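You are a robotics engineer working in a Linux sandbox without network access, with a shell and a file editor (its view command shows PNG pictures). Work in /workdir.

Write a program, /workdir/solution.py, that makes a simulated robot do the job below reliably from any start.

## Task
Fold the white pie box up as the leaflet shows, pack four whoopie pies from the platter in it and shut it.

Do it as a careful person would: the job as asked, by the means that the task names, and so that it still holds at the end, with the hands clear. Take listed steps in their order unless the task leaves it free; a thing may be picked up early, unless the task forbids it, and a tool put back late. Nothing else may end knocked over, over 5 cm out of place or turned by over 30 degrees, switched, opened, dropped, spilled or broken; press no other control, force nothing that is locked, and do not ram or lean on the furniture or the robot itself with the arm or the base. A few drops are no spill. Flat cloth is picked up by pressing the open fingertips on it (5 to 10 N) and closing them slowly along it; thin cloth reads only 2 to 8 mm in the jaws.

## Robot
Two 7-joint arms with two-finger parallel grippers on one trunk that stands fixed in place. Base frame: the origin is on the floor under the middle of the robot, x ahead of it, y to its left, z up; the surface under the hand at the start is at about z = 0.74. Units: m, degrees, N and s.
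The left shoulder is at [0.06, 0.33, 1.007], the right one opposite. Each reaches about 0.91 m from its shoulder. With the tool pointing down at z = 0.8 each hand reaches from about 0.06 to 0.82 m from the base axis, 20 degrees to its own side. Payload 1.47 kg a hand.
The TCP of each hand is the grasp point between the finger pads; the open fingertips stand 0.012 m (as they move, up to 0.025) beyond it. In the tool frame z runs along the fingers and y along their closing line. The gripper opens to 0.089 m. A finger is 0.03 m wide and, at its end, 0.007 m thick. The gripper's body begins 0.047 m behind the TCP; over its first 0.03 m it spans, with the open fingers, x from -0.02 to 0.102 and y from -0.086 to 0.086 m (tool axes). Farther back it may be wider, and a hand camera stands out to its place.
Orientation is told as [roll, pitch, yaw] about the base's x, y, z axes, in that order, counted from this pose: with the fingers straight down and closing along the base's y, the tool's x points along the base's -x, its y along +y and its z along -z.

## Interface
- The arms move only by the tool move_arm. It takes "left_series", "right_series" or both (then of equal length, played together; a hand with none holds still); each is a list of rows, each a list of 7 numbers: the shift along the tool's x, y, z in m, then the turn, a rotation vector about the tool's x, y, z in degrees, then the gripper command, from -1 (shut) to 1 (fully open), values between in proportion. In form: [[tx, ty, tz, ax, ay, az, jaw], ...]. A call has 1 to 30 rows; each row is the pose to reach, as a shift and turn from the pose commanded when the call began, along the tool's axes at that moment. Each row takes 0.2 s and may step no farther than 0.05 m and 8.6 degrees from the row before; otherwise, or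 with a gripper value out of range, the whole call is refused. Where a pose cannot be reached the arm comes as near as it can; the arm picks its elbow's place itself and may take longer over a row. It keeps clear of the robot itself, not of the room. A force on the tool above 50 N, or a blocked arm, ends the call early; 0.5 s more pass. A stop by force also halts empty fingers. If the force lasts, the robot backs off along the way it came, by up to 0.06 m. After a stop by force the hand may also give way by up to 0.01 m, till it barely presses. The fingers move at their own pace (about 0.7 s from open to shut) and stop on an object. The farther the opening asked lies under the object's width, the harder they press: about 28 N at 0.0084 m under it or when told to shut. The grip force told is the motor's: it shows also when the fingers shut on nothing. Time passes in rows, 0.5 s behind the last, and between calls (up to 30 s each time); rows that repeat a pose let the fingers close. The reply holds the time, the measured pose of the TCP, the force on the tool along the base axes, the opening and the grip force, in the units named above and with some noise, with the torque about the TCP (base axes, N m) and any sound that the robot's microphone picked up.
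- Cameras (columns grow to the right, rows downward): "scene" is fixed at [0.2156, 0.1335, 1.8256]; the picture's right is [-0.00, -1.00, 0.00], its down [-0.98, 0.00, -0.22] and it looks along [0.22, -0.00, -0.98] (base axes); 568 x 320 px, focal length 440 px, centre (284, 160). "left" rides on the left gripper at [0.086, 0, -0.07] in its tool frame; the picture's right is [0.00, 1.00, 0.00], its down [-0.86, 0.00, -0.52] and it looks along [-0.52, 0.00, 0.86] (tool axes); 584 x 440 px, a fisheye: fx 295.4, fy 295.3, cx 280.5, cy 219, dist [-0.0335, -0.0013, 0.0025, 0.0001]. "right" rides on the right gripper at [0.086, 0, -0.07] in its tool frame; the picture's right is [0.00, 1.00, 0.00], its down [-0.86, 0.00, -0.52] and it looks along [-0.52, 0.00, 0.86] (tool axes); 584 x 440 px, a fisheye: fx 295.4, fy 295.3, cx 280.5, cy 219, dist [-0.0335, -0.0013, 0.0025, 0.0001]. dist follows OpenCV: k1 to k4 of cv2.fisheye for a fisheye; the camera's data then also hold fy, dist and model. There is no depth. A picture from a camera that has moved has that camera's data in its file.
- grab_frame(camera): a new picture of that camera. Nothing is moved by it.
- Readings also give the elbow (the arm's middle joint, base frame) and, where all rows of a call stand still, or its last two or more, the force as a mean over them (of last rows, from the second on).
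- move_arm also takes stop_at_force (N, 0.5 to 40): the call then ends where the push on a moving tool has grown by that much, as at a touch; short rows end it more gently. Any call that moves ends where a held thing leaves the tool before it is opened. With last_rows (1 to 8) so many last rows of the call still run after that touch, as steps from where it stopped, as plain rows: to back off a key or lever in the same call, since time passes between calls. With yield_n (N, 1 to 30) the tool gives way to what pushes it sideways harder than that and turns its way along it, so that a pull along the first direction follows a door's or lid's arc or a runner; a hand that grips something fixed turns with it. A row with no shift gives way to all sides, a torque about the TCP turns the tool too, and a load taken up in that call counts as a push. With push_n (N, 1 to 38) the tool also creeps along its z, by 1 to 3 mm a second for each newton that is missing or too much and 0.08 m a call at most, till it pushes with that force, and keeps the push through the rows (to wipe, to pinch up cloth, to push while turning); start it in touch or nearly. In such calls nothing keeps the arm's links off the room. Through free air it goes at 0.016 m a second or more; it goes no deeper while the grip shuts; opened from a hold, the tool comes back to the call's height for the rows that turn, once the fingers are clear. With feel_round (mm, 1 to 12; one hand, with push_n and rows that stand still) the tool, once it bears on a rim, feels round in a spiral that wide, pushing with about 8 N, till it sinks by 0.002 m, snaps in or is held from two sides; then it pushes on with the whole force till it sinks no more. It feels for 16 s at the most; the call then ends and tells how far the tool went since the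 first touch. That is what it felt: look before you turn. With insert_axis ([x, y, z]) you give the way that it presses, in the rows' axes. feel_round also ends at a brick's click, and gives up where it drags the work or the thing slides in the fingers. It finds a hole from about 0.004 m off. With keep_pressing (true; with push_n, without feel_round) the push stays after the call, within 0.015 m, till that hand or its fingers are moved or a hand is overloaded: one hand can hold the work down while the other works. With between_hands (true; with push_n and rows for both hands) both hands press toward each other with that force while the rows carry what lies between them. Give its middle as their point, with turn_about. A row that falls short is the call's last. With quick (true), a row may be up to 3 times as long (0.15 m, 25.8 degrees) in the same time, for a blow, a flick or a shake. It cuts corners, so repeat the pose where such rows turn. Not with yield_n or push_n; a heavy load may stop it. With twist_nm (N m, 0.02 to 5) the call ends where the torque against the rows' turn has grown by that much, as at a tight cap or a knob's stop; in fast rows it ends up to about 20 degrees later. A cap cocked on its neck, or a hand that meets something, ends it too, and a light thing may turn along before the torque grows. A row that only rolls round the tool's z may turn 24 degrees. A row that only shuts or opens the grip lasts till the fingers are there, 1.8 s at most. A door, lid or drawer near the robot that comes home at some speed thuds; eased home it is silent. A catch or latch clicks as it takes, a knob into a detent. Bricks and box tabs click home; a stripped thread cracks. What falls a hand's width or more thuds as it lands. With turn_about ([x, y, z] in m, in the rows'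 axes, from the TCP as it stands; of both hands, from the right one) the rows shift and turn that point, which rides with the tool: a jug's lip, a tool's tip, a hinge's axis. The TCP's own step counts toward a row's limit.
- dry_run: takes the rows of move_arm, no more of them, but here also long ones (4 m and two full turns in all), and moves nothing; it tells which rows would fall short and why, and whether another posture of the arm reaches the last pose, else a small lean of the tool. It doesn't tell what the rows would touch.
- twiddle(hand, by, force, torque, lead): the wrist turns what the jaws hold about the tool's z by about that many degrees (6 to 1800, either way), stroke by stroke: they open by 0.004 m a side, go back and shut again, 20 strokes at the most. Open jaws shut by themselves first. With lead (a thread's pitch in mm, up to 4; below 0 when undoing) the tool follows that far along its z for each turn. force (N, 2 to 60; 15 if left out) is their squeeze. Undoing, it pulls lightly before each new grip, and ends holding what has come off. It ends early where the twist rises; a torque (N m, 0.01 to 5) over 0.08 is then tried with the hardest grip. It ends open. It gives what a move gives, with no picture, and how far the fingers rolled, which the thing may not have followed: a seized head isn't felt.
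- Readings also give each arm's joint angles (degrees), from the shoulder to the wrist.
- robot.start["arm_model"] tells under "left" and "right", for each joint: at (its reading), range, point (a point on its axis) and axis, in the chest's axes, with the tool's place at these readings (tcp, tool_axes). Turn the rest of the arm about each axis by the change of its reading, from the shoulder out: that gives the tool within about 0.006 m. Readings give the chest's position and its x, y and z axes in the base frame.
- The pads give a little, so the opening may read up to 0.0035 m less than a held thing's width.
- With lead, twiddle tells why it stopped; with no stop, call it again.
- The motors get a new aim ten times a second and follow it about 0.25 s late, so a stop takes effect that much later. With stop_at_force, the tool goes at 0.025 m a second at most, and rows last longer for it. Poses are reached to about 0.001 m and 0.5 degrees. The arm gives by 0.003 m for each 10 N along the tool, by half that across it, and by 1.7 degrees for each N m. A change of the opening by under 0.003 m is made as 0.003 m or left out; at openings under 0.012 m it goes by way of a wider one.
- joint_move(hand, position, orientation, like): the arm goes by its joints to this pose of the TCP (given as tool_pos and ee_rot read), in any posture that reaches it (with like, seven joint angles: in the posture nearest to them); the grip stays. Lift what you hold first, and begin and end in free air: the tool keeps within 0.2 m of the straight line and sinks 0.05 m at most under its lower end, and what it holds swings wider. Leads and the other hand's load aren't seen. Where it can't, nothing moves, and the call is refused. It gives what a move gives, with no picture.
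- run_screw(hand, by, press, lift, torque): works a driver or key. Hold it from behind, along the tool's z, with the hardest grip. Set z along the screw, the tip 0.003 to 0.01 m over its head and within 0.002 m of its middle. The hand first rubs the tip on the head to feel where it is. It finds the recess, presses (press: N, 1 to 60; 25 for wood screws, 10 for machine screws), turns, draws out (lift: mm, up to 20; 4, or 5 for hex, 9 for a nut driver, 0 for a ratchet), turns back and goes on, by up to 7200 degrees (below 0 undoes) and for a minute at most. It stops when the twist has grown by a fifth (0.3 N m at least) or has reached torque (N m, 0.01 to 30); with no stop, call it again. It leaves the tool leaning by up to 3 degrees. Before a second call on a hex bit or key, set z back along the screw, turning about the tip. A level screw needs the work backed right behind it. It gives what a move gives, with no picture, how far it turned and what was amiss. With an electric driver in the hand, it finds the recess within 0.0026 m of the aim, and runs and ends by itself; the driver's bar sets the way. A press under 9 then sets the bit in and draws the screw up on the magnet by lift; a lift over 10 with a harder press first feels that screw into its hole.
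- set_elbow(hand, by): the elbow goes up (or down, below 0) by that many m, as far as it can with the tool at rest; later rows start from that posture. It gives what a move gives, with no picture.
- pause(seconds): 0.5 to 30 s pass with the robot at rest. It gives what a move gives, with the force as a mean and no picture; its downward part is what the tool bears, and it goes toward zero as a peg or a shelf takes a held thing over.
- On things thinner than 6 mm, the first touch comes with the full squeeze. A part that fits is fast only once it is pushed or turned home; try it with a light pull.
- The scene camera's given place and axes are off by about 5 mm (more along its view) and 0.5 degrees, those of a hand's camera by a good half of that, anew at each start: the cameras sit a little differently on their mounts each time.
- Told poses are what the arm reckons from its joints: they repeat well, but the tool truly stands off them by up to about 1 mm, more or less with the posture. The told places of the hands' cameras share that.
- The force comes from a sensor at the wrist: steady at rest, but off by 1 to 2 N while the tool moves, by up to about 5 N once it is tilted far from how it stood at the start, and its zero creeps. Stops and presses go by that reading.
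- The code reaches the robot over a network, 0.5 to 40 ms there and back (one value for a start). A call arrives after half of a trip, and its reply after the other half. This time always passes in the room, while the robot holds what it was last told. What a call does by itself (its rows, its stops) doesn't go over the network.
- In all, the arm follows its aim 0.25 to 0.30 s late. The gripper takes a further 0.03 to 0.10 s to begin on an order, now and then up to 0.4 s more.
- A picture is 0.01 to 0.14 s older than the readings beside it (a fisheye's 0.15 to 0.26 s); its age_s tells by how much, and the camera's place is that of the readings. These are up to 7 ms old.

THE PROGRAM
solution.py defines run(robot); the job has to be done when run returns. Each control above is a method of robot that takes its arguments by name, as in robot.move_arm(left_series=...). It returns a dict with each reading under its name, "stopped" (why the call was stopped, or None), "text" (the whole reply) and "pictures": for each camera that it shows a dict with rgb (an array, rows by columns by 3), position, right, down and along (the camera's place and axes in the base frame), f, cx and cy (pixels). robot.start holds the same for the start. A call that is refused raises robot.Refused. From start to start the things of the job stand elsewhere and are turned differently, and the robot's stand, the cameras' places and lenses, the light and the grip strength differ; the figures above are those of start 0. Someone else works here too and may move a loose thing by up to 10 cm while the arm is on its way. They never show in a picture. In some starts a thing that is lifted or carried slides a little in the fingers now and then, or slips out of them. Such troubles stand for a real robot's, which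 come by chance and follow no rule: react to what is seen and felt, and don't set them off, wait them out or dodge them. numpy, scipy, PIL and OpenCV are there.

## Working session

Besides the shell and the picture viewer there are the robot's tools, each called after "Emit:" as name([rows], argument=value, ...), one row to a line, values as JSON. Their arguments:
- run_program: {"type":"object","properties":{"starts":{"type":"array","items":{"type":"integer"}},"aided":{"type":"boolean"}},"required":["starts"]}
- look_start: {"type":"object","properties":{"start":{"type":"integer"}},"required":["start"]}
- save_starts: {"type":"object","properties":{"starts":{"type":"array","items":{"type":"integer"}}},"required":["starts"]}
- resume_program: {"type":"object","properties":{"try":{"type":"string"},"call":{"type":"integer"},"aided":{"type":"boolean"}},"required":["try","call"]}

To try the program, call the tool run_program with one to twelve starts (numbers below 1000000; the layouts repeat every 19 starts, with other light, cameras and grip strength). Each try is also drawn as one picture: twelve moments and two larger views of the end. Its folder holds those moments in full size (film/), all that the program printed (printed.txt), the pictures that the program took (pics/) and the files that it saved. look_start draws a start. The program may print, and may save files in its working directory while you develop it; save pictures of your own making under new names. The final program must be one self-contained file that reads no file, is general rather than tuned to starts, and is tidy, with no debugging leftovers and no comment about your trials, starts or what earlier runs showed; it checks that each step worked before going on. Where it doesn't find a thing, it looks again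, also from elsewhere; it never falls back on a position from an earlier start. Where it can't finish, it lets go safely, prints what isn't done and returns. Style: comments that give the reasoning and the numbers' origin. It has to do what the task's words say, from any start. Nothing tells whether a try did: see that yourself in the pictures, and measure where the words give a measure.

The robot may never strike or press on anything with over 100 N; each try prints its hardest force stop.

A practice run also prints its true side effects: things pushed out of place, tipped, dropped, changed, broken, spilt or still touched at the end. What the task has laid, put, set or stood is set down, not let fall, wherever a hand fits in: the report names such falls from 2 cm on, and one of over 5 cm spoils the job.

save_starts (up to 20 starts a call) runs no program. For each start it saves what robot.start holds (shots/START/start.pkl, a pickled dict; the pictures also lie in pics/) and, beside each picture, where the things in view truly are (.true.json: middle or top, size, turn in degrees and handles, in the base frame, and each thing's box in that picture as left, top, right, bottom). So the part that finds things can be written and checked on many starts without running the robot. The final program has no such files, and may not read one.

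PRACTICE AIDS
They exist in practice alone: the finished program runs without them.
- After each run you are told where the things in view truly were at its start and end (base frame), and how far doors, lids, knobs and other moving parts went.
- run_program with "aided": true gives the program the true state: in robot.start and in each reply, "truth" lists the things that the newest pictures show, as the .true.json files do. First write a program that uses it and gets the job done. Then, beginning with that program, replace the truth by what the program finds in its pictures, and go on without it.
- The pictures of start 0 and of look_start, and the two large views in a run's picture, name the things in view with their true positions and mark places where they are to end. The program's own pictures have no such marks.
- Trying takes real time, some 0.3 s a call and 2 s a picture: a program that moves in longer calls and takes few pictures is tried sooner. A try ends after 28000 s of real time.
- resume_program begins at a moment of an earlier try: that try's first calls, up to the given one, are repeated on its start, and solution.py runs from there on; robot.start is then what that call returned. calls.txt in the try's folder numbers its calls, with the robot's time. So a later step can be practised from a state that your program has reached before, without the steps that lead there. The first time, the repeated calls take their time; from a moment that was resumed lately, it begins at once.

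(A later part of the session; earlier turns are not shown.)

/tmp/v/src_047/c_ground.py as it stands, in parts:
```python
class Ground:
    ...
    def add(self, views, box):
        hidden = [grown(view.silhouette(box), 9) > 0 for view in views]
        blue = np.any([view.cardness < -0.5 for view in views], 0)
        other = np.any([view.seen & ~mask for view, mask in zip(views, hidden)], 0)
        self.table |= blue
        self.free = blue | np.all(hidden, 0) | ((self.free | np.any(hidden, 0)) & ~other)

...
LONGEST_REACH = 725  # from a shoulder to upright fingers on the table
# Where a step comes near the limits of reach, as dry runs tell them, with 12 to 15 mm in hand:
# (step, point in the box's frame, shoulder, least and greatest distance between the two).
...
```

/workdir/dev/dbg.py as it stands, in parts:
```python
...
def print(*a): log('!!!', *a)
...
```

```bash
cd /workdir && sed -n 341,700p src/e_job.py; cat dev/dbg.py; cat show.sh
```

```text
            """A point on the inner wall's outer face, and its normal."""
            normal = vec(0, -sind(wall + roll), -cosd(wall + roll))
            ahead = vec(0, -cosd(wall + roll), sind(wall + roll))
            top = vec(0, -96.5 - 51.2 * cosd(wall), 1.5 + 51.2 * sind(wall))
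            return top + along * ahead + 7 * (ahead if roll <= 90 else vec(0, 1, 0)) + 1.5 * normal, normal

        def across(tilt):
            return vec(0, cosd(tilt), sind(tilt))

        def shut_on(point, normal, tilt):
            return box.pose(point + 7 * abs(across(tilt) @ normal) * normal, rx(tilt))

        def inner_on(point, tilt, opening):
            return box.pose(point - across(tilt) * opening / 2, rx(tilt), opening)

        def outer_on(height, tilt, opening):
            return box.pose(vec(0, -98, height) + across(tilt) * opening / 2, rx(tilt), opening)

        def squeeze(height, tilt):
            arms.go(R, (*outer_on(height, tilt, arms.opening(R))[:2], 0), wait=3)

        arms.face({L: 90})
        self.pinch(L, (91.5, 35, 22), rx(-30) @ rz(90))
        # Shut fingers push the plate up against the ears and bend its upper half over them. When
        # they draw back, it stays hooked by about 50 degrees.
        rest = box.folds['front wall']
        clear = -117 - 108 * cosd(rest)
        arms.go(R, box.pose((0, clear - 5, 115), rx(30)), box.pose((0, clear, 108 * sind(rest) - 20), rx(30)))
        arms.go(R, *[shut_on(*face(wall, 0, 36), 30) for wall in np.linspace(rest - 4, 85, 6)], step=16)
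        give = arms.give(R)
        arms.go(R, *[shifted(shut_on(*face(90, roll, 36), 30), -give @ box.axes @ face(90, roll)[1] * min(5, roll / 10))
                     for roll in (0, 15, 30, 45, 60, 75, 85, 95, 100)], step=8, wait=10)
        arms.go(R, *[shut_on(*face(wall, roll), tilt) for wall, roll, tilt in (
            (90, 90, 32), (80, 75, 36), (70, 65, 40), (55, 60, 43), (40, 55, 45), (30, 50, 45))], step=12)
        # The open jaws now span the hook. The outer finger keeps the front wall up, and the inner
        # one carries the inner wall round as the hand comes upright.
        arms.go(R, inner_on(face(30, 50)[0], 45, 62), step=8, wait=3)
        for wall, roll, tilt in ((45, 60, 45), (55, 63, 45), (65, 65, 45), (75, 70, 44), (83, 78, 41)):
            arms.go(R, inner_on(face(wall, roll)[0], tilt, 62), step=8, wait=1)
        for roll, tilt in ((90, 35), (105, 30), (120, 24), (135, 17), (150, 11)):
            point, normal = face(90, roll)
            arms.go(R, shifted(inner_on(point, tilt, (point[1] + 98) / cosd(tilt)), give @ (-5 * normal[2] * UP)),
                    step=6, wait=2)
        arms.go(R, outer_on(6, 5, 29), step=3, wait=2)
        arms.go(R, outer_on(6, 3, 23), step=3, wait=2)
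        # The tabs drag on the base. Rising while they squeeze, the fingers lift them along until
        # the two walls lie together, which with the gap for the ears is 10 to 11 mm.
        for _ in range(3):
            for height in (6, 9, 12, 15, 18):
                squeeze(height, 3)
                if arms.opening(R) < 14:
                    break
            for height in (12, 9, 7):
                squeeze(height, 0)
            if arms.opening(R) < 11.5:
                break
        closed = arms.opening(R) < 14
        arms.jaw(R, 40)
        if not closed:
            raise Trouble('the inner wall did not close on the front wall')
        self.unpinch(L)
        arms.go_both({L: [arms.raised(L, 100), box.pose((60, 120, 140), rz(90), 36)], R: [arms.raised(R, 80)]})
        self.lock_front()

    def lock_front(self):
        """Press on the wall's top, in the middle and if need be over each tab, till both have clicked."""
        arms, box = self.arms, self.box
        for u in (0, -45, 45):
            arms.go(R, box.pose((u, -92, 80)), wait=3)
            arms.go(R, box.pose((u, -92, 64)), wait=1)
            arms.touch(R)
            arms.press(R, 28)
            arms.go(R, arms.aim[R], wait=15)
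            arms.ease(R)
            arms.go(R, arms.raised(R, 80))
            if arms.clicks >= 2:
                self.box = box.folded(LOCKED)
                return

    def is_locked(self):
        """The inner wall lies within the box's outline, so the clicks have to tell for it."""
        return self.arms.clicks >= 2 and self.box.folds['front wall'] > 76

    def crease_wing(self, sign):
        """Wings and flap are creased before the lid is raised, while the table still backs it. For
        the near wing both hands turn round, which keeps their cameras clear of the robot."""
        name = SIDE_NAME[sign] + ' wing'
        self.make_room([name, 'front grip'], ['far wing', 'flap'], LID_WORK)
        if sign == NEAR:
            self.arms.face({L: 180, R: -180})
        turn = rz(180 if sign == NEAR else 0)
        length, radius, top = 42.5, 30.5, 160  # bent to 160 degrees it rests at 92, and clears the side wall
        lever = Lever(self, L, name, (sign * 87, 245), (sign, 0), (0, 1), length, 6, 12, turn)
        lever.approach((-sign * 22, 228), rx(42) @ turn, 24)
        lever.stroke()
        lever.play([(length, 18, 0, 0, -2, 4), (length, 19.5, 0, 0)])
        rows = [(length * cosd(angle) + 1.5, min(radius, length * sind(angle) - 8), 3 * (angle > 50), 0)
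                for angle in (45, 60, 75, 90)]
        rows += [(radius * cosd(angle) + 1.5 * sind(angle), 1.5 + radius * sind(angle) - 1.5 * cosd(angle),
                  5 * sind(angle), 5 * cosd(angle)) for angle in np.arange(100, top + 1, 10)]
        lever.play(rows + rows[-1:] * 20)
        lever.play([((radius + clear) * cosd(angle), (radius + clear) * sind(angle) + 3, 0, 0) for angle, clear in (
            (top - 8, 0), (top - 25, 2), (top - 45, 5), (105, 12), (90, 22), (85, 60))])
        self.arms.go(L, self.box.pose((sign * 100, 340, 130), turn, 40))

    def crease_flap(self):
        """The flap stays at 45 degrees, so that it later springs against the front wall and holds the lid."""
        self.make_room(['flap', 'front grip'], [], LID_WORK)
        self.arms.face({L: 270})
        lever = Lever(self, L, 'flap', (0, 330.5), (0, 1), (1, 0), 42.5, 6, 12, rz(-90))
        lever.approach((-15, 225), rx(42), 24)
        lever.stroke()
        lever.leave()

    def raise_lid(self):
        """Swing lid and back wall up by the far wing. The lid's weight takes them back to 29 degrees,
        which leaves the box open for packing, and room for a finger behind the lid."""
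        arms, box = self.arms, self.box
        crease, grip = vec(0, 96.5, 1.5), vec(87, 270, 20)

        def pose(angle, opening=0, above=0):
            return box.pose(crease + rx(angle) @ (grip + above * UP - crease), rx(angle - 27) @ rz(-90), opening)

        arms.face({L: 270})
        self.hold(R, (-25, 10), LEAN_AWAY[R], 18)
        self.pinch(L, grip, rx(-27) @ rz(-90))
        arms.go(L, *map(pose, range(5, 81, 5)), step=20, wait=12)
        arms.go(L, *map(pose, range(75, 25, -5)), step=20, wait=1)
        self.unpinch(L)
        arms.go(L, pose(30, 36, 90))

    def shut(self):
        """Push the lid over and tuck its flap in. The box is light, so one hand always stands
        against it where the other would push it to."""
        arms, box = self.arms, self.box

        def corner(point, tilt, way):
            """The shut fingers with their narrow face towards way * v and that face's tip here."""
            return box.pose(vec(*point) - way * 15 * vec(0, cosd(tilt), sind(tilt)), rx(tilt) @ rz(90 * way))

        def on_lid(wall, lid, along, inwards):
            return (vec(0, 96.5 + 51.2 * cosd(wall), 1.5 + 51.2 * sind(wall))
                    + rx(wall + lid) @ vec(0, along, inwards))

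        def behind_lid(wall, lid, along, tilt):
            return corner(on_lid(wall, lid, along, -1.5), tilt, -1)

        def on_flap(lid, flap):  # 26 mm down the flap, whose crease is 182.8 mm along the lid
            return corner(on_lid(90, lid, 182.8 + 26 * cosd(flap) + 1.5 * sind(flap),
                                 26 * sind(flap) - 1.5 * cosd(flap)), 12, 1)

        # The left hand pushes the back wall up against the ears and the lid on to 62 degrees.
        arms.face({L: 270, R: -270})
        arms.go(R, corner((0, -115, 100), 15, 1), wait=1)
        self.confirm(R)
        arms.go(R, corner((0, -108, 30), 15, 1), corner((0, -98, 30), 15, 1))
        arms.go(L, corner((0, 400, 240), -10, -1), corner((0, 385, 45), -30, -1), behind_lid(10, 0, 168, -30))
        arms.go(L, *[behind_lid(*each, -30) for each in (
            (20, 0, 168), (35, 0, 166), (50, 0, 165), (65, 0, 164), (80, 0, 162), (90, 0, 160), (90, 15, 157),
            (90, 30, 155))], behind_lid(90, 45, 153, -24), step=15, wait=1)
        arms.go(R, corner((0, -150, 40), 12, 1), corner((0, -150, 170), 12, 1))
        arms.go(L, behind_lid(90, 54, 152, -20), behind_lid(90, 62, 152, -16), step=15, wait=1)
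        # The right hand takes the lid over by its flap, and the left goes behind the back wall.
        arms.go(R, shifted(on_flap(62, 45), 25 * UP))
        arms.go(R, on_flap(63, 51), step=8, wait=1)
        arms.pressing.add(R)
        arms.go(L, arms.offset(L, box.axes @ (0, 10, 20)), step=8)
        arms.go(L, corner((0, 120, 130), -16, -1), corner((0, 112, 44), -16, -1))
        backing = corner((0, 98, 44), -16, -1)
        arms.go(L, backing, step=5, wait=1)
        # Bent past 100 degrees, which takes 5 N, the flap's edge passes inside the front wall.
        give = {hand: arms.give(hand) for hand in (L, R)}
        for lid, flap in ((63, 60), (63, 70), (63, 80), (64, 90), (66, 100), (70, 104), (74, 104), (77, 103),
                          (80, 101)):
            force = box.axes @ vec(0, sind(lid), -cosd(lid)) * 5 * min(1, (flap - 45) / 50)
            arms.go_both({R: [shifted(on_flap(lid, flap), give[R] @ force)],
                          L: [shifted(backing, -give[L] @ (force * (1, 1, 0)))]}, step=4, wait=1)
        arms.go_both({R: [shifted(on_flap(80, 97), box.axes @ (0, -8, 0))], L: [backing]}, step=3, wait=2)
        arms.pressing.clear()
        # Last, the lid's front is pushed down to the walls' height.
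        arms.go(R, arms.offset(R, box.axes @ (0, -10, 0)), arms.offset(R, box.axes @ (0, -10, 45)),
                box.pose((0, -62, 105), rz(90)))
        arms.go(R, box.pose((0, -66, 80), rz(90)), box.pose((0, -66, 53), rz(90)), step=3, wait=10)
        arms.go(R, box.pose((0, -66, 70), rz(90)), step=4)
        arms.go(L, arms.offset(L, box.axes @ (0, 20, 0)))

    def is_shut(self):
        """A level lid has turned 180 degrees in all; on an untucked flap it stands 12 or more short."""
        return self.box.folds['back wall'] + self.box.folds['lid'] > 171

    # ------------------------------------------------------------------------------ the pies

    def best_grip(self, pie, pies):
        """(room for the fingers, their yaw) at a pie; diagonal to the box where that fits. Open
        by 74 mm, the fingers take up from 35 to 49 mm on either side."""
        others = [other for other in pies if np.linalg.norm(other - pie) > PIE_RADIUS]

        def room(yaw):
            fingers = Frame(*pie[:2], yaw).world([(x, y, 0) for x in (-15, 0, 15) for y in (-49, -35, 35, 49)])
            beyond = (np.abs(self.box.local(fingers)[:, :2] - (0, 2)) - (91.5, 93)).max(1)
            walls = (-beyond if self.is_packed(pie) else beyond).min() - 5
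            return min([walls, 5] + [np.linalg.norm((fingers - other)[:, :2], axis=1).min() - PIE_RADIUS
                                     for other in others])

        yaws = self.box.yaw - vec(45, 30, 60, 15, 75, 0, 90, 105, 120, 135, 150, 165)
        return max(((room(yaw), yaw) for yaw in yaws), key=lambda grip: grip[0])

    def is_packed(self, pie):
        return np.abs(self.box.local(pie)[:2]).max() < 90

    def to_pack(self, pies):
        """The pies that are to be moved: first any that fell into the box, then the nearest."""
        astray = [pie for pie in pies if self.is_packed(pie) and self.best_grip(pie, pies)[0] > 0
                  and np.linalg.norm(self.box.local(pie)[:2] - PLACES, axis=1).min() > 14]
        return astray + sorted((pie for pie in pies if not self.is_packed(pie)),
                               key=lambda pie: np.linalg.norm(pie - self.box.origin))

    def holds(self, count):
        """Whether the last look showed this many pies in their places."""
        pies = [pie for pie in self.pies_in(self.views[R]) if self.is_packed(pie)]
        return len(pies) >= count and not self.to_pack(pies)

    def find_pie(self):
        """Bring the right hand over the next pie, which a close picture has to bear out. If there
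        is none, look over the right side of the table. Returns that pie and all that are known."""
        arms, pies = self.arms, self.pies_in(self.views[R])
        for lookout in (None, (470, -170), (580, -230), (380, -260), (560, -60)):
            if lookout:
                arms.go(R, arms.raised(R, 150), Frame(*lookout).pose((0, 0, HOME_HEIGHT), opening=WIDE), wait=2)
                view = self.view(R, close=True)
                self.ground.add([view], self.box)
                pies = distinct(self.pies_in(view) + pies)
            for pie in self.to_pack(pies):
                over = Frame(*pie[:2], self.box.yaw - 45)
                arms.go(R, *[over.pose((0, 0, height), opening=74) for height in (150, 75)], wait=2)
                near = self.pies_in(self.view(R, close=True))
                pies = distinct(near + [other for other in pies if other is not pie])
                for found in near:
                    if np.linalg.norm((found - pie)[:2]) < 20:
                        return found, pies
        raise Trouble('no further pie was found')

    def pack_pie(self):
        """Take a pie 5 mm above its underside, so that the pads bear on both cakes, carry it 15 mm
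        over the front wall and set it down. If something is in the way there, it goes back."""
        arms, box = self.arms, self.box
        arms.go(L, box.pose((0, 260, HOME_HEIGHT + 20), rz(35), WIDE))
        pie, pies = self.find_pie()
        source, height = Frame(*pie[:2], self.best_grip(pie, pies)[1]), pie[2] - TABLE + 5
        others = [box.local(other)[:2] for other in pies if other is not pie]
        place = max(PLACES, key=lambda at: min([60] + [np.linalg.norm(other - at) for other in others]))

        arms.go(R, *[source.pose((0, 0, z), opening=74) for z in (75, 62 if self.is_packed(pie) else 50)], wait=1)
        if arms.go(R, source.pose((0, 0, height), opening=74), step=5, stop_at_force=2.5):
            raise Trouble('the fingers met something beside the pie')
        # Shutting in two stages keeps the fingers from overshooting. On soft cake they may still
        # chatter for a while, and would lose it then, so the grip has to read calm twice running.
        arms.go(R, source.pose((0, 0, height), opening=56), wait=1)
        calm = []
        while calm[-2:] != [True, True] and len(calm) < 7:
            arms.go(R, source.pose((0, 0, height), opening=PIE_GRIP), wait=1 if calm else 3)
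            calm.append(bool(arms.grip(R) < 4 and arms.opening(R) < PIE_GRIP + 2.5))
        for spot, down in ((Frame(*box.world((*place, 0))[:2], box.yaw - 45), CARD + 5), (source, height)):
            arms.go(R, arms.raised(R, 72), step=20)
            arms.go(R, spot.pose((0, 0, 72), opening=PIE_GRIP), step=30, wait=1)
            arms.go(R, spot.pose((0, 0, down), opening=PIE_GRIP), step=5, stop_at_force=2.5)
            if arms.tips(R)[2] < TABLE + down + 18:  # on another pie it would stop 28 mm short
                break
        self.release_pie()

    def release_pie(self):
        """Open only 5 mm a side, which leaves the neighbours alone."""
        arms = self.arms
        arms.go(R, (arms.aim[R][0] - (tip_reach(PIE_GRIP) - tip_reach(64)) * UP, arms.aim[R][1], 64), wait=2)
        arms.go(R, arms.raised(R, 90), step=30)

    # ------------------------------------------------------------------------------ the whole job

    def steps(self):
        def ears(end, angle):
            return {f'{name} {end} ear': angle for name in SIDE_NAME.values()}

        closed = {'back wall': 88, 'lid': 92, 'flap': 87, 'near wing': 92, 'far wing': 92, **ears('back', 89.5)}
        return [
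            Step('raise the near side', partial(self.raise_side, NEAR), {'near side': 81}),
            Step('raise the far side', partial(self.raise_side, FAR), {'far side': 81}),
            Step('fold the front ears in', partial(self.fold_ears, 'front'), ears('front', 82)),
            Step('raise the front wall', self.raise_front, {'front wall': 39}),
            Step('roll the front wall over the ears', self.roll_front, LOCKED, np.inf, self.is_locked),
            Step('fold the back ears in', partial(self.fold_ears, 'back'), ears('back', 84)),
            # A wing that leans out by 9 degrees would land on the side wall.
            Step('fold the near wing in', partial(self.crease_wing, NEAR), {'near wing': 92}, 9),
            Step('fold the far wing in', partial(self.crease_wing, FAR), {'far wing': 92}, 9),
            Step('fold the flap in', self.crease_flap, {'flap': 45}),
            Step('raise the back wall and lid', self.raise_lid, {'back wall': 29}),
            *[Step(f'pack pie {count}', self.pack_pie, {}, check=partial(self.holds, count)) for count in (1, 2, 3, 4)],
            Step('shut the lid', self.shut, closed, check=self.is_shut),
        ]

    def carry_out(self, step):
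        """Do a step until a look shows it done. Each look is from another place, so that a fault
        of one view can't repeat."""
        for viewpoint in range(len(VIEWPOINTS)):
            try:
                step.action()
            except Trouble as trouble:
                print(f'While trying to {step.what}: {trouble}.')
                self.let_go()
            self.look(step.rests, viewpoint)
            if all(self.box.folds[name] > angle - step.slack for name, angle in step.rests.items()) and step.check():
                return
        raise Trouble(f'{len(VIEWPOINTS)} attempts to {step.what} failed')

    def run(self):
        steps = self.steps()
        try:
            self.survey()
            while steps:
                self.carry_out(steps[0])
                steps.pop(0)
            print('The box is folded, holds four pies and is shut.')
        except Trouble as trouble:
            print(f'Giving up: {trouble}. Not done: {", ".join(step.what for step in steps)}.')
            self.let_go()
            with contextlib.suppress(Trouble):
                self.arms.go_both({hand: [self.arms.raised(hand, 150)] for hand in (L, R)})


def run(robot):
    Job(robot).run()


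# ================================================================= development hooks
import sys, traceback, functools, pickle
np.set_printoptions(suppress=True, precision=1, linewidth=200)
_log = open('log.txt', 'w')
def log(*a):
    _log.write(' '.join(str(x) for x in a) + '\n'); _log.flush()
class Spy:
    def __init__(s, robot):
        s.r = robot; s.start = robot.start; s.Refused = robot.Refused; s.n = 0; s.T = {}; s.pies = []; s.job = None; s.V = []
    def __getattr__(s, name):
        def call(**kw):
            try: r = getattr(s.r, name)(**kw); s.n += 1
            except s.Refused as e: log('   >> REFUSED', name, str(e)[:300]); raise
            if name == 'joint_move':
                h = kw['hand']; log('   jm', s.n, h, 't%.0f' % r['time_s'], np.array(r[h + '_joint angles']).round(), 'elbow', r[h + '_elbow'][2], 'err', (np.array(r[h + '_tool_pos']) - kw['position']) * 1000)
            t = r.get('truth')
            if t:
                t = t['things'] if isinstance(t, dict) else t
                s.pies = [x for x in t if x['name'] == 'whoopie pie']
                s.T = {x['name'].replace('white pie box ', '').replace('left ', 'near ').replace('right ', 'far ').replace('lid wing', 'wing').replace('lid flap', 'flap'): x for x in t}
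            if name == 'grab_frame' and s.job:
                s.V.append((s.n, kw['camera'], sys._getframe(3).f_code.co_name, dict(s.job.mounts), s.job.box and (s.job.box.place, s.job.box.folds), s.frame(), s.folds(), [p['centre'] for p in s.pies])); pickle.dump(s.V, open('views.pkl', 'wb'))
            if name != 'grab_frame':
                extra = [l[:260] for l in r['text'].split('\n') if not l.startswith(('left_', 'right_', 'time_s', 'chest', 'left joints', 'right joints')) and 'as much as was asked' not in l and 'stops so far' not in l]
                if extra: log('   >>', s.n, extra)
                f = sys._getframe(1); where = []
                while f and len(where) < 2:
                    if f.f_code.co_qualname.split('.')[0] in ('Job', 'Lever'): where.append('%s:%d' % (f.f_code.co_name, f.f_lineno))
                    f = f.f_back
                if s.job and s.job.box and where and name == 'move_arm' and not where[0].startswith('home'):
                    a = s.job.arms; old = a.reply; a.reply = r; F = s.job.box
                    log('     #%d t%.0f' % (s.n, r['time_s']), '<'.join(where), *['| %s %s F%s w%.1f g%.1f j7 %.0f e%.0f' % (h[0], F.local(a.tips(h)), a.force(h) @ F.axes, a.opening(h), r[h + '_grip_force'], r[h + '_joint angles'][6], r[h + '_elbow'][2] * 1000) for h in (L, R) if h + '_series' in kw], s.changed())
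                    a.reply = old
            return r
        return call
    def folds(s): return {k: v['now'] for k, v in s.T.items() if 'now' in v}
    def changed(s):
        old = s.__dict__.setdefault('old', {}); new = s.folds()
        if 'white pie box' in s.T:
            b = s.T['white pie box']; new.update(X=b['centre'][0] * 1000, Y=b['centre'][1] * 1000, Z=b['centre'][2] * 1000, yaw=b['yaw'])
        c = {k: round(v, 1) for k, v in new.items() if abs(v - old.get(k, 0)) > 1.5}; old.update(c)
        return c or ''
    def frame(s):
        P = {'front wall': (0, -96.5), 'back wall': (0, 96.5), 'near side': (-91.5, 0), 'far side': (91.5, 0), 'white pie box': (0, 0)}
        K = [k for k in P if k in s.T]
        if 'white pie box' not in K: return None
        U = np.array([P[k] for k in K], float); X = np.array([s.T[k].get('pivot', s.T[k]['centre'])[:2] for k in K]) * 1000
        if len(K) < 3: return vec(*X[-1], s.T['white pie box']['yaw'])
        u = U - U.mean(0); x = X - X.mean(0)
        yaw = np.degrees(np.arctan2((u[:, 0] * x[:, 1] - u[:, 1] * x[:, 0]).sum(), (u * x).sum()))
        return vec(*(X.mean(0) - rz(yaw)[:2, :2] @ U.mean(0)), yaw)
def _wrap(name):
    orig = getattr(Job, name)
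    def f(self, *a, **k):
        orig(self, *a, **k); q = _Q[-1]; s = self.arms.robot; t = s.frame(); tf = s.folds()
        log('#%d %s' % (s.n, name.upper()), 'q', q if q is None else round(float(q), 2), self.box.place, 'err', None if t is None else self.box.place - t,
            {n: (round(float(v)), tf.get(n)) for n, v in self.box.folds.items() if (abs(v - tf[n]) > 3 if n in tf else False) or (a and a[0] and n in a[0])},
            'clicks', self.arms.clicks, 't%.0f' % self.arms.reply['time_s'], [tuple(np.round(self.box.local(np.array(p['centre']) * 1000)).astype(int).tolist()) + ((p['tilt'],) if p['tilt'] else ()) for p in s.pies] if name == 'survey' or self.box.folds['back wall'] else '',
            'J', *[np.array(self.arms.reply[h + '_joint angles']).round().astype(int) for h in (L, R)])
        if name == 'survey': log('   mounts', self.mounts)
        if TRUTH and t is not None:
            self.box = Box(*t, {n: (tf.get(n, v) if v else 0.0) for n, v in self.box.folds.items()})
        return q
    setattr(Job, name, f)
_wrap('look'); _wrap('survey')
def _step(name):
    orig = getattr(Job, name)
    def f(self, *a, **k):
        log('== %s' % name, *[x for x in a if not isinstance(x, list)], 'call', self.arms.robot.n, *([len(a[0]), a[0][-1].place] if name.startswith('slide') else []))
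        return orig(self, *a, **k)
    setattr(Job, name, f)
for _n in 'raise_side fold_ears raise_front roll_front crease_wing crease_flap raise_lid pack_pie shut slide_blank slide_tray'.split(): _step(_n)
_pies_in = Job.pies_in
def _pi(self, view):
    P = _pies_in(self, view); s = self.arms.robot; T = np.array([p['centre'] for p in s.pies]).reshape(-1, 3) * 1000 - (0, 0, 14)
    log('   pies', [(p.round().astype(int).tolist(), (p - T[np.linalg.norm(T - p, axis=1).argmin()]).round(1).tolist() if len(T) else None) for p in P])
    return P
Job.pies_in = _pi
_fit_box = fit_box
def fit_box(views, box, spread, mounts=None):
    b, q = _fit_box(views, box, spread, mounts)
    if mounts: _Q.append(q)
    if len(views) == 1: log('   confirm q %.2f' % q, b.place - box.place)
    return b, q
_Q = []; _fit_step = fit_step
def fit_step(*a):
    r = _fit_step(*a); _Q.append(r[1]); return r
def print(*a): log('!!!', *a)
TRUTH = False
def run(robot):
    s = Spy(robot); job = Job(s); s.job = job
    try: job.run()
    except Exception: log(traceback.format_exc())
    log('END', s.n, job.arms.reply['time_s'], s.folds())
#!/bin/bash
# compact view of a run's log
for d in "$@"; do echo "== $d held:$(grep -c 'held thing' $d/log.txt) $(grep '^END' $d/log.txt | cut -c1-16) picks:$(grep -c '== pack_pie' $d/log.txt)"; grep -E '!!!|>>|Traceback|Error' $d/log.txt | grep -vE 'heard: click(, click)?.\]|held thing|holds four' | cut -c1-200; done
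```

```bash
cd /workdir && python - <<'E'
import re
p='src/c_ground.py'; s=open(p).read()
s=s.replace("# Where a step comes near the limits of reach, as dry runs tell them, with 12 to 15 mm in hand:","# Where a step comes near the limits of the arms' reach, with 12 to 15 mm in hand:")
open(p,'w').write(s)
E
cat src/*.py dev/dbg.py > solution.py && python -c "import solution; print('ok')"; rm -f log.txt; python - <<'E'
# poor man's pyflakes: undefined or unused names
import ast,builtins,glob
src=''.join(open(f).read() for f in sorted(glob.glob('/workdir/src/*.py')))
t=ast.parse(src)
stored=set();loaded=set();attrs=set();defs=[]
for n in ast.walk(t):
    if isinstance(n,ast.Name): (loaded if isinstance(n.ctx,ast.Load) else stored).add(n.id)
    elif isinstance(n,(ast.FunctionDef,ast.ClassDef)): stored.add(n.name); defs.append(n.name)
    elif isinstance(n,ast.arg): stored.add(n.arg)
    elif isinstance(n,(ast.Import,ast.ImportFrom)):
        for a in n.names: stored.add(a.asname or a.name)
    elif isinstance(n,ast.ExceptHandler) and n.name: stored.add(n.name)
    elif isinstance(n,ast.Attribute) and isinstance(n.ctx,ast.Load): attrs.add(n.attr)
print('undefined',loaded-stored-set(dir(builtins)))
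print('unused',stored-loaded-attrs)
E
```

```text
ok
undefined set()
unused {'_'}
```

Emit:
run_program(starts=[27,29,32,33,36,38], aided=true)

```text
start 27: the program ran to its end; ended at 639 s after 403 calls; force stops 1, the hardest at 50 N; side effects: none; picture: runs/050_start27/film.png
truly, at the start (base frame, m): white pie box middle [0.417, 0.252, 0.741], turned 23.0 degrees; whoopie pie middle [0.575, -0.182, 0.766], turned 21.0 degrees; white pie box inside top [0.416, 0.253, 0.743], turned 23.0 degrees; whoopie pie middle [0.494, -0.138, 0.766], turned -49.0 degrees; whoopie pie middle [0.616, -0.106, 0.766], turned 91.0 degrees; whoopie pie middle [0.535, -0.062, 0.766], turned -119.0 degrees; white pie box front wall middle [0.465, 0.139, 0.741], turned to -0.0 degrees (shut 90.0, open 0.0); white pie box wall top middle [0.476, 0.113, 0.741], turned to -0.0 degrees (shut 90.0, open 0.0); white pie box left front ear middle [0.357, 0.093, 0.741], turned to -0.0 degrees (shut 90.0, open 0.0); white pie box inner wall middle [0.487, 0.086, 0.741], turned to 0.0 degrees (shut 90.0, open 0.0); white pie box left side middle [0.309, 0.206, 0.741], turned to 0.0 degrees (shut 90.0, open 0.0); white pie box right front ear middle [0.573, 0.185, 0.741], turned to -0.0 degrees (shut 90.0, open 0.0); white pie box right side middle [0.525, 0.297, 0.741], turned to 0.0 degrees (shut 90.0, open 0.0); platter middle [0.555, -0.122, 0.746], turned -119.0 degrees; white pie box back wall middle [0.369, 0.364, 0.741], turned to -0.0 degrees (shut 90.0, open 0.0); white pie box left back ear middle [0.262, 0.318, 0.741], turned to 0.0 degrees (shut 90.0, open 0.0)
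truly, at the end (base frame, m): white pie box middle [0.422, 0.127, 0.741], turned 0.0 degrees; white pie box inside top [0.422, 0.129, 0.743], turned 0.0 degrees; white pie box wall top middle [0.422, 0.034, 0.793], turned to 86.7 degrees (shut 90.0, open 0.0); white pie box lid middle [0.422, 0.134, 0.792], turned to 92.8 degrees (shut 90.0, open 0.0); white pie box lid flap middle [0.422, 0.042, 0.77], turned to 87.0 degrees (shut 90.0, open 0.0); white pie box inner wall middle [0.422, 0.038, 0.768], turned to 92.5 degrees (shut 90.0, open 0.0); white pie box front wall middle [0.422, 0.031, 0.767], turned to 89.4 degrees (shut 90.0, open 0.0); white pie box left front ear middle [0.359, 0.034, 0.767], turned to 89.6 degrees (shut 90.0, open 0.0); white pie box back wall middle [0.423, 0.225, 0.767], turned to 87.5 degrees (shut 90.0, open 0.0); white pie box left back ear middle [0.36, 0.221, 0.767], turned to 89.6 degrees (shut 90.0, open 0.0); white pie box right lid wing middle [0.509, 0.131, 0.772], turned to 90.1 degrees (shut 90.0, open 0.0); white pie box left lid wing middle [0.336, 0.132, 0.772], turned to 92.8 degrees (shut 90.0, open 0.0); white pie box right side middle [0.514, 0.127, 0.767], turned to 89.3 degrees (shut 90.0, open 0.0); white pie box left side middle [0.331, 0.128, 0.767], turned to 89.3 degrees (shut 90.0, open 0.0); platter middle [0.555, -0.122, 0.746], turned -119.0 degrees; leaflet middle [0.763, 0.341, 0.873], turned -74.0 degrees
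truly, parts that move: white pie box front wall turns from 90 (shut) to 0 (open) degrees: -0 at the start, -0 to 90.6 on the way, 89.4 at the end; white pie box wall top turns from 90 (shut) to 0 (open) degrees: -0 at the start, -0 to 97.3 on the way, 86.7 at the end; white pie box left front ear turns from 90 (shut) to 0 (open) degrees: -0 at the start, -17.7 to 144.4 on the way, 89.6 at the end; white pie box inner wall turns from 90 (shut) to 0 (open) degrees: 0 at the start, 0 to 110 on the way, 92.5 at the end; white pie box left side turns from 90 (shut) to 0 (open) degrees: 0 at the start, 0 to 142.6 on the way, 89.3 at the end; white pie box right front ear turns from 90 (shut) to 0 (open) degrees: -0 at the start, -13.6 to 146.2 on the way, 89.6 at the end; white pie box right side turns from 90 (shut) to 0 (open) degrees: 0 at the start, 0 to 141.1 on the way, 89.3 at the end; white pie box back wall turns from 90 (shut) to 0 (open) degrees: -0 at the start, -0.5 to 90.5 on the way, 87.5 at the end

start 29: the program ran to its end; ended at 622 s after 383 calls; force stops 0; side effects: none; picture: runs/050_start29/film.png
truly, at the start (base frame, m): white pie box middle [0.45, 0.097, 0.741], turned -14.0 degrees; whoopie pie middle [0.411, -0.297, 0.766], turned -46.0 degrees; white pie box inside top [0.451, 0.098, 0.743], turned -14.0 degrees; whoopie pie middle [0.449, -0.22, 0.766], turned -116.0 degrees; whoopie pie middle [0.532, -0.26, 0.766], turned 94.0 degrees; whoopie pie middle [0.494, -0.338, 0.766], turned 24.0 degrees; white pie box left side middle [0.337, 0.125, 0.741], turned to 0.0 degrees (shut 90.0, open 0.0); white pie box front wall middle [0.421, -0.022, 0.741], turned to -0.0 degrees (shut 90.0, open 0.0); white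 pie box left front ear middle [0.307, 0.006, 0.741], turned to -0.0 degrees (shut 90.0, open 0.0); white pie box wall top middle [0.414, -0.05, 0.741], turned to -0.0 degrees (shut 90.0, open 0.0); white pie box inner wall middle [0.407, -0.078, 0.741], turned to 0.0 degrees (shut 90.0, open 0.0); white pie box right side middle [0.564, 0.069, 0.741], turned to 0.0 degrees (shut 90.0, open 0.0); white pie box back wall middle [0.48, 0.215, 0.741], turned to -0.0 degrees (shut 90.0, open 0.0); white pie box left back ear middle [0.366, 0.243, 0.741], turned to 0.0 degrees (shut 90.0, open 0.0); white pie box right front ear middle [0.535, -0.05, 0.741], turned to -0.0 degrees (shut 90.0, open 0.0); white pie box right back ear middle [0.593, 0.187, 0.741], turned to 0.0 degrees (shut 90.0, open 0.0)
truly, at the end (base frame, m): white pie box middle [0.423, 0.127, 0.741], turned 0.0 degrees; white pie box inside top [0.423, 0.129, 0.743], turned 0.0 degrees; white pie box wall top middle [0.423, 0.033, 0.793], turned to 84.6 degrees (shut 90.0, open 0.0); white pie box lid middle [0.423, 0.134, 0.792], turned to 92.7 degrees (shut 90.0, open 0.0); white pie box lid flap middle [0.423, 0.042, 0.77], turned to 87.0 degrees (shut 90.0, open 0.0); white pie box inner wall middle [0.423, 0.037, 0.768], turned to 94.5 degrees (shut 90.0, open 0.0); white pie box front wall middle [0.423, 0.03, 0.767], turned to 89.5 degrees (shut 90.0, open 0.0); white pie box left front ear middle [0.361, 0.034, 0.767], turned to 89.6 degrees (shut 90.0, open 0.0); white pie box back wall middle [0.423, 0.225, 0.767], turned to 87.5 degrees (shut 90.0, open 0.0); white pie box left back ear middle [0.36, 0.22, 0.767], turned to 89.6 degrees (shut 90.0, open 0.0); white pie box right lid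 wing middle [0.51, 0.131, 0.772], turned to 90.2 degrees (shut 90.0, open 0.0); white pie box left lid wing middle [0.337, 0.131, 0.772], turned to 91.9 degrees (shut 90.0, open 0.0); white pie box right side middle [0.515, 0.127, 0.767], turned to 89.3 degrees (shut 90.0, open 0.0); white pie box left side middle [0.331, 0.127, 0.767], turned to 89.3 degrees (shut 90.0, open 0.0); leaflet middle [0.747, 0.13, 0.873], turned -97.0 degrees; platter middle [0.472, -0.279, 0.746], turned -116.0 degrees
truly, parts that move: white pie box left side turns from 90 (shut) to 0 (open) degrees: 0 at the start, 0 to 141.7 on the way, 89.3 at the end; white pie box front wall turns from 90 (shut) to 0 (open) degrees: -0 at the start, -0 to 90.6 on the way, 89.5 at the end; white pie box left front ear turns from 90 (shut) to 0 (open) degrees: -0 at the start, -14.8 to 144.5 on the way, 89.6 at the end; white pie box wall top turns from 90 (shut) to 0 (open) degrees: -0 at the start, -0 to 96.6 on the way, 84.6 at the end; white pie box inner wall turns from 90 (shut) to 0 (open) degrees: 0 at the start, 0 to 109.2 on the way, 94.5 at the end; white pie box right side turns from 90 (shut) to 0 (open) degrees: 0 at the start, 0 to 141.9 on the way, 89.3 at the end; white pie box back wall turns from 90 (shut) to 0 (open) degrees: -0 at the start, -0.2 to 90.5 on the way, 87.5 at the end; white pie box left back ear turns from 90 (shut) to 0 (open) degrees: 0 at the start, -14.8 to 148.5 on the way, 89.6 at the end

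start 32: the program ran to its end; ended at 608 s after 382 calls; force stops 0; side effects: none; picture: runs/050_start32/film.png
truly, at the start (base frame, m): white pie box middle [0.492, 0.208, 0.741], turned 20.0 degrees; whoopie pie middle [0.457, -0.228, 0.766], turned -22.0 degrees; white pie box inside top [0.491, 0.209, 0.743], turned 20.0 degrees; whoopie pie middle [0.549, -0.232, 0.766], turned 48.0 degrees; whoopie pie middle [0.461, -0.143, 0.766], turned -92.0 degrees; whoopie pie middle [0.553, -0.146, 0.766], turned 118.0 degrees; platter middle [0.505, -0.187, 0.746], turned -92.0 degrees; white pie box left side middle [0.382, 0.167, 0.741], turned to 0.0 degrees (shut 90.0, open 0.0); white pie box left front ear middle [0.424, 0.052, 0.741], turned to -0.0 degrees (shut 90.0, open 0.0); white pie box front wall middle [0.534, 0.093, 0.741], turned to -0.0 degrees (shut 90.0, open 0.0); white pie box wall top middle [0.544, 0.066, 0.741], turned to -0.0 degrees (shut 90.0, open 0.0); white pie box left back ear middle [0.34, 0.281, 0.741], turned to 0.0 degrees (shut 90.0, open 0.0); white pie box back wall middle [0.449, 0.322, 0.741], turned to -0.0 degrees (shut 90.0, open 0.0); white pie box inner wall middle [0.554, 0.039, 0.741], turned to 0.0 degrees (shut 90.0, open 0.0); white pie box right side middle [0.601, 0.248, 0.741], turned to 0.0 degrees (shut 90.0, open 0.0); white pie box right front ear middle [0.644, 0.133, 0.741], turned to -0.0 degrees (shut 90.0, open 0.0)
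truly, at the end (base frame, m): white pie box middle [0.428, 0.127, 0.741], turned 0.0 degrees; white pie box inside top [0.428, 0.129, 0.743], turned 0.0 degrees; white pie box wall top middle [0.429, 0.034, 0.793], turned to 89.6 degrees (shut 90.0, open 0.0); white pie box lid middle [0.428, 0.134, 0.792], turned to 92.8 degrees (shut 90.0, open 0.0); white pie box lid flap middle [0.429, 0.042, 0.77], turned to 86.9 degrees (shut 90.0, open 0.0); white pie box inner wall middle [0.429, 0.038, 0.767], turned to 89.6 degrees (shut 90.0, open 0.0); white pie box front wall middle [0.429, 0.03, 0.767], turned to 89.4 degrees (shut 90.0, open 0.0); white pie box left front ear middle [0.366, 0.034, 0.767], turned to 89.6 degrees (shut 90.0, open 0.0); white pie box back wall middle [0.428, 0.225, 0.767], turned to 87.5 degrees (shut 90.0, open 0.0); white pie box left back ear middle [0.365, 0.22, 0.767], turned to 89.5 degrees (shut 90.0, open 0.0); white pie box left lid wing middle [0.342, 0.131, 0.772], turned to 91.3 degrees (shut 90.0, open 0.0); white pie box right lid wing middle [0.515, 0.132, 0.772], turned to 90.0 degrees (shut 90.0, open 0.0); white pie box left side middle [0.337, 0.127, 0.767], turned to 89.3 degrees (shut 90.0, open 0.0); white pie box right side middle [0.52, 0.128, 0.767], turned to 89.3 degrees (shut 90.0, open 0.0); platter middle [0.505, -0.187, 0.746], turned -92.0 degrees; leaflet middle [0.81, 0.233, 0.873], turned -88.0 degrees
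truly, parts that move: white pie box left side turns from 90 (shut) to 0 (open) degrees: 0 at the start, 0 to 142.1 on the way, 89.3 at the end; white pie box left front ear turns from 90 (shut) to 0 (open) degrees: -0 at the start, -16.4 to 143 on the way, 89.6 at the end; white pie box front wall turns from 90 (shut) to 0 (open) degrees: -0 at the start, -0 to 90.7 on the way, 89.4 at the end; white pie box wall top turns from 90 (shut) to 0 (open) degrees: -0 at the start, -0 to 97.1 on the way, 89.6 at the end; white pie box left back ear turns from 90 (shut) to 0 (open) degrees: 0 at the start, -16.4 to 151.3 on the way, 89.5 at the end; white pie box back wall turns from 90 (shut) to 0 (open) degrees: -0 at the start, -0.2 to 90.5 on the way, 87.5 at the end; white pie box inner wall turns from 90 (shut) to 0 (open) degrees: 0 at the start, 0 to 108.9 on the way, 89.6 at the end; white pie box right side turns from 90 (shut) to 0 (open) degrees: 0 at the start, 0 to 141.9 on the way, 89.3 at the end

start 33: the program ran to its end; ended at 623 s after 383 calls; force stops 0; side effects: none; picture: runs/050_start33/film.png
truly, at the start (base frame, m): white pie box middle [0.448, 0.243, 0.741], turned 27.0 degrees; whoopie pie middle [0.497, -0.177, 0.766], turned 54.0 degrees; white pie box inside top [0.447, 0.244, 0.743], turned 27.0 degrees; whoopie pie middle [0.46, -0.093, 0.766], turned -156.0 degrees; whoopie pie middle [0.381, -0.128, 0.766], turned -86.0 degrees; whoopie pie middle [0.418, -0.212, 0.766], turned -16.0 degrees; platter middle [0.439, -0.153, 0.746], turned -156.0 degrees; white pie box front wall middle [0.503, 0.134, 0.741], turned to -0.0 degrees (shut 90.0, open 0.0); white pie box left side middle [0.343, 0.19,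 0.741], turned to 0.0 degrees (shut 90.0, open 0.0); white pie box wall top middle [0.516, 0.108, 0.741], turned to -0.0 degrees (shut 90.0, open 0.0); white pie box right side middle [0.553, 0.296, 0.741], turned to 0.0 degrees (shut 90.0, open 0.0); white pie box left front ear middle [0.399, 0.081, 0.741], turned to -0.0 degrees (shut 90.0, open 0.0); white pie box inner wall middle [0.529, 0.082, 0.741], turned to 0.0 degrees (shut 90.0, open 0.0); white pie box right front ear middle [0.608, 0.186, 0.741], turned to -0.0 degrees (shut 90.0, open 0.0); white pie box back wall middle [0.393, 0.352, 0.741], turned to -0.0 degrees (shut 90.0, open 0.0); white pie box left back ear middle [0.289, 0.299, 0.741], turned to 0.0 degrees (shut 90.0, open 0.0)
truly, at the end (base frame, m): white pie box middle [0.424, 0.125, 0.741], turned 0.0 degrees; white pie box inside top [0.424, 0.126, 0.743], turned 0.0 degrees; white pie box wall top middle [0.424, 0.031, 0.793], turned to 86.3 degrees (shut 90.0, open 0.0); white pie box lid middle [0.424, 0.132, 0.792], turned to 92.8 degrees (shut 90.0, open 0.0); white pie box lid flap middle [0.424, 0.039, 0.77], turned to 86.9 degrees (shut 90.0, open 0.0); white pie box inner wall middle [0.424, 0.035, 0.768], turned to 92.9 degrees (shut 90.0, open 0.0); white pie box front wall middle [0.424, 0.028, 0.767], turned to 89.4 degrees (shut 90.0, open 0.0); white pie box left front ear middle [0.361, 0.031, 0.767], turned to 89.6 degrees (shut 90.0, open 0.0); white pie box back wall middle [0.424, 0.222, 0.767], turned to 87.6 degrees (shut 90.0, open 0.0); white pie box left back ear middle [0.361, 0.218, 0.767], turned to 89.6 degrees (shut 90.0, open 0.0); white pie box left lid wing middle [0.337, 0.129, 0.772], turned to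 91.8 degrees (shut 90.0, open 0.0); white pie box right lid wing middle [0.511, 0.128, 0.772], turned to 90.3 degrees (shut 90.0, open 0.0); white pie box left side middle [0.332, 0.125, 0.767], turned to 89.3 degrees (shut 90.0, open 0.0); white pie box right side middle [0.516, 0.125, 0.767], turned to 89.3 degrees (shut 90.0, open 0.0); platter middle [0.439, -0.153, 0.746], turned -156.0 degrees; leaflet middle [0.767, 0.241, 0.873], turned -93.0 degrees
truly, parts that move: white pie box front wall turns from 90 (shut) to 0 (open) degrees: -0 at the start, -0 to 90.7 on the way, 89.4 at the end; white pie box left side turns from 90 (shut) to 0 (open) degrees: 0 at the start, 0 to 142.3 on the way, 89.3 at the end; white pie box wall top turns from 90 (shut) to 0 (open) degrees: -0 at the start, -0 to 97.2 on the way, 86.3 at the end; white pie box right side turns from 90 (shut) to 0 (open) degrees: 0 at the start, 0 to 141.6 on the way, 89.3 at the end; white pie box left front ear turns from 90 (shut) to 0 (open) degrees: -0 at the start, -16.9 to 144.6 on the way, 89.6 at the end; white pie box inner wall turns from 90 (shut) to 0 (open) degrees: 0 at the start, 0 to 109.5 on the way, 92.9 at the end; white pie box right front ear turns from 90 (shut) to 0 (open) degrees: -0 at the start, -14.4 to 145.2 on the way, 89.6 at the end; white pie box back wall turns from 90 (shut) to 0 (open) degrees: -0 at the start, -0.1 to 90.5 on the way, 87.6 at the end

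start 36: the program ran to its end; ended at 650 s after 399 calls; force stops 0; side effects: none; picture: runs/050_start36/film.png
truly, at the start (base frame, m): white pie box middle [0.504, 0.289, 0.741], turned -2.0 degrees; whoopie pie middle [0.57, -0.162, 0.766], turned -21.0 degrees; white pie box inside top [0.504, 0.291, 0.743], turned -2.0 degrees; whoopie pie middle [0.572, -0.076, 0.766], turned -91.0 degrees; whoopie pie middle [0.662, -0.164, 0.766], turned 49.0 degrees; whoopie pie middle [0.664, -0.078, 0.766], turned 119.0 degrees; white pie box front wall middle [0.499, 0.167, 0.741], turned to -0.0 degrees (shut 90.0, open 0.0); white pie box wall top middle [0.498, 0.138, 0.741], turned to -0.0 degrees (shut 90.0, open 0.0); white pie box left front ear middle [0.382, 0.172, 0.741], turned to -0.0 degrees (shut 90.0, open 0.0); white pie box left side middle [0.387, 0.294, 0.741], turned to 0.0 degrees (shut 90.0, open 0.0); white pie box inner wall middle [0.496, 0.11, 0.741], turned to 0.0 degrees (shut 90.0, open 0.0); white pie box right front ear middle [0.616, 0.162, 0.741], turned to -0.0 degrees (shut 90.0, open 0.0); white pie box right side middle [0.621, 0.285, 0.741], turned to 0.0 degrees (shut 90.0, open 0.0); white pie box back wall middle [0.509, 0.412, 0.741], turned to -0.0 degrees (shut 90.0, open 0.0); white pie box left back ear middle [0.392, 0.416, 0.741], turned to 0.0 degrees (shut 90.0, open 0.0); white pie box right back ear middle [0.625, 0.406, 0.741], turned to 0.0 degrees (shut 90.0, open 0.0)
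truly, at the end (base frame, m): white pie box middle [0.477, 0.126, 0.741], turned 0.0 degrees; white pie box inside top [0.477, 0.128, 0.743], turned 0.0 degrees; white pie box wall top middle [0.477, 0.033, 0.793], turned to 85.8 degrees (shut 90.0, open 0.0); white pie box lid middle [0.477, 0.133, 0.791], turned to 93.2 degrees (shut 90.0, open 0.0); white pie box lid flap middle [0.477, 0.041, 0.769], turned to 86.6 degrees (shut 90.0, open 0.0); white pie box inner wall middle [0.477, 0.037, 0.768], turned to 93.4 degrees (shut 90.0, open 0.0); white pie box front wall middle [0.477, 0.03, 0.767], turned to 89.4 degrees (shut 90.0, open 0.0); white pie box left front ear middle [0.414, 0.033, 0.767], turned to 89.6 degrees (shut 90.0, open 0.0); white pie box back wall middle [0.477, 0.224, 0.767], turned to 87.6 degrees (shut 90.0, open 0.0); white pie box left back ear middle [0.414, 0.22, 0.767], turned to 89.6 degrees (shut 90.0, open 0.0); white pie box right lid wing middle [0.564, 0.13, 0.771], turned to 90.1 degrees (shut 90.0, open 0.0); white pie box left lid wing middle [0.39, 0.13, 0.771], turned to 91.6 degrees (shut 90.0, open 0.0); white pie box right side middle [0.568, 0.126, 0.767], turned to 89.4 degrees (shut 90.0, open 0.0); white pie box left side middle [0.385, 0.126, 0.767], turned to 89.4 degrees (shut 90.0, open 0.0); platter middle [0.617, -0.12, 0.746], turned -91.0 degrees; leaflet middle [0.806, 0.223, 0.873], turned -98.0 degrees
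truly, parts that move: white pie box front wall turns from 90 (shut) to 0 (open) degrees: -0 at the start, -0 to 90.7 on the way, 89.4 at the end; white pie box wall top turns from 90 (shut) to 0 (open) degrees: -0 at the start, -0 to 97.3 on the way, 85.8 at the end; white pie box left front ear turns from 90 (shut) to 0 (open) degrees: -0 at the start, -19.9 to 143.3 on the way, 89.6 at the end; white pie box left side turns from 90 (shut) to 0 (open) degrees: 0 at the start, 0 to 143.4 on the way, 89.4 at the end; white pie box inner wall turns from 90 (shut) to 0 (open) degrees: 0 at the start, 0 to 109.4 on the way, 93.4 at the end; white pie box right front ear turns from 90 (shut) to 0 (open) degrees: -0 at the start, -16.3 to 146.2 on the way, 89.6 at the end; white pie box right side turns from 90 (shut) to 0 (open) degrees: 0 at the start, 0 to 142.1 on the way, 89.4 at the end; white pie box back wall turns from 90 (shut) to 0 (open) degrees: -0 at the start, -0.3 to 90.5 on the way, 87.6 at the end

start 38: the program ran to its end; ended at 613 s after 380 calls; force stops 0; side effects: none; picture: runs/050_start38/film.png
truly, at the start (base frame, m): white pie box middle [0.443, 0.244, 0.741], turned -5.0 degrees; whoopie pie middle [0.549, -0.105, 0.766], turned 172.0 degrees; white pie box inside top [0.443, 0.246, 0.743], turned -5.0 degrees; whoopie pie middle [0.598, -0.183, 0.766], turned 102.0 degrees; whoopie pie middle [0.476, -0.151, 0.766], turned -118.0 degrees; whoopie pie middle [0.525, -0.229, 0.766], turned 32.0 degrees; white pie box front wall middle [0.431, 0.122, 0.741], turned to -0.0 degrees (shut 90.0, open 0.0); white pie box wall top middle [0.428, 0.093, 0.741], turned to -0.0 degrees (shut 90.0, open 0.0); white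 pie box inner wall middle [0.426, 0.065, 0.741], turned to 0.0 degrees (shut 90.0, open 0.0); white pie box left front ear middle [0.315, 0.133, 0.741], turned to -0.0 degrees (shut 90.0, open 0.0); white pie box left side middle [0.326, 0.255, 0.741], turned to 0.0 degrees (shut 90.0, open 0.0); white pie box right front ear middle [0.548, 0.111, 0.741], turned to -0.0 degrees (shut 90.0, open 0.0); white pie box right side middle [0.559, 0.233, 0.741], turned to 0.0 degrees (shut 90.0, open 0.0); white pie box back wall middle [0.454, 0.366, 0.741], turned to -0.0 degrees (shut 90.0, open 0.0); platter middle [0.537, -0.167, 0.746], turned 32.0 degrees; white pie box left back ear middle [0.338, 0.376, 0.741], turned to 0.0 degrees (shut 90.0, open 0.0)
truly, at the end (base frame, m): white pie box middle [0.423, 0.126, 0.741], turned 0.0 degrees; white pie box inside top [0.423, 0.128, 0.743], turned 0.0 degrees; white pie box wall top middle [0.422, 0.032, 0.793], turned to 85.8 degrees (shut 90.0, open 0.0); white pie box lid middle [0.423, 0.133, 0.792], turned to 92.7 degrees (shut 90.0, open 0.0); white pie box lid flap middle [0.422, 0.041, 0.771], turned to 87.0 degrees (shut 90.0, open 0.0); white pie box inner wall middle [0.422, 0.036, 0.768], turned to 93.3 degrees (shut 90.0, open 0.0); white pie box front wall middle [0.422, 0.029, 0.767], turned to 89.4 degrees (shut 90.0, open 0.0); white pie box left front ear middle [0.36, 0.033, 0.767], turned to 89.6 degrees (shut 90.0, open 0.0); white pie box back wall middle [0.423, 0.224, 0.767], turned to 87.5 degrees (shut 90.0, open 0.0); white pie box left back ear middle [0.36, 0.219, 0.767], turned to 89.6 degrees (shut 90.0, open 0.0); white pie box right lid wing middle [0.51, 0.129, 0.772], turned to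 90.5 degrees (shut 90.0, open 0.0); white pie box left lid wing middle [0.336, 0.13, 0.772], turned to 91.5 degrees (shut 90.0, open 0.0); white pie box right side middle [0.515, 0.125, 0.767], turned to 89.3 degrees (shut 90.0, open 0.0); white pie box left side middle [0.331, 0.126, 0.767], turned to 89.3 degrees (shut 90.0, open 0.0); platter middle [0.537, -0.167, 0.746], turned 32.0 degrees; leaflet middle [0.745, 0.223, 0.873], turned -92.0 degrees
truly, parts that move: white pie box front wall turns from 90 (shut) to 0 (open) degrees: -0 at the start, -0 to 90.5 on the way, 89.4 at the end; white pie box wall top turns from 90 (shut) to 0 (open) degrees: -0 at the start, -0 to 97 on the way, 85.8 at the end; white pie box inner wall turns from 90 (shut) to 0 (open) degrees: 0 at the start, 0 to 109.2 on the way, 93.3 at the end; white pie box left front ear turns from 90 (shut) to 0 (open) degrees: -0 at the start, -15.7 to 145.4 on the way, 89.6 at the end; white pie box left side turns from 90 (shut) to 0 (open) degrees: 0 at the start, 0 to 141.9 on the way, 89.3 at the end; white pie box right front ear turns from 90 (shut) to 0 (open) degrees: -0 at the start, -16.3 to 143.9 on the way, 89.6 at the end; white pie box right side turns from 90 (shut) to 0 (open) degrees: 0 at the start, 0 to 142.1 on the way, 89.3 at the end; white pie box back wall turns from 90 (shut) to 0 (open) degrees: -0 at the start, -0.2 to 90.5 on the way, 87.5 at the end
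```

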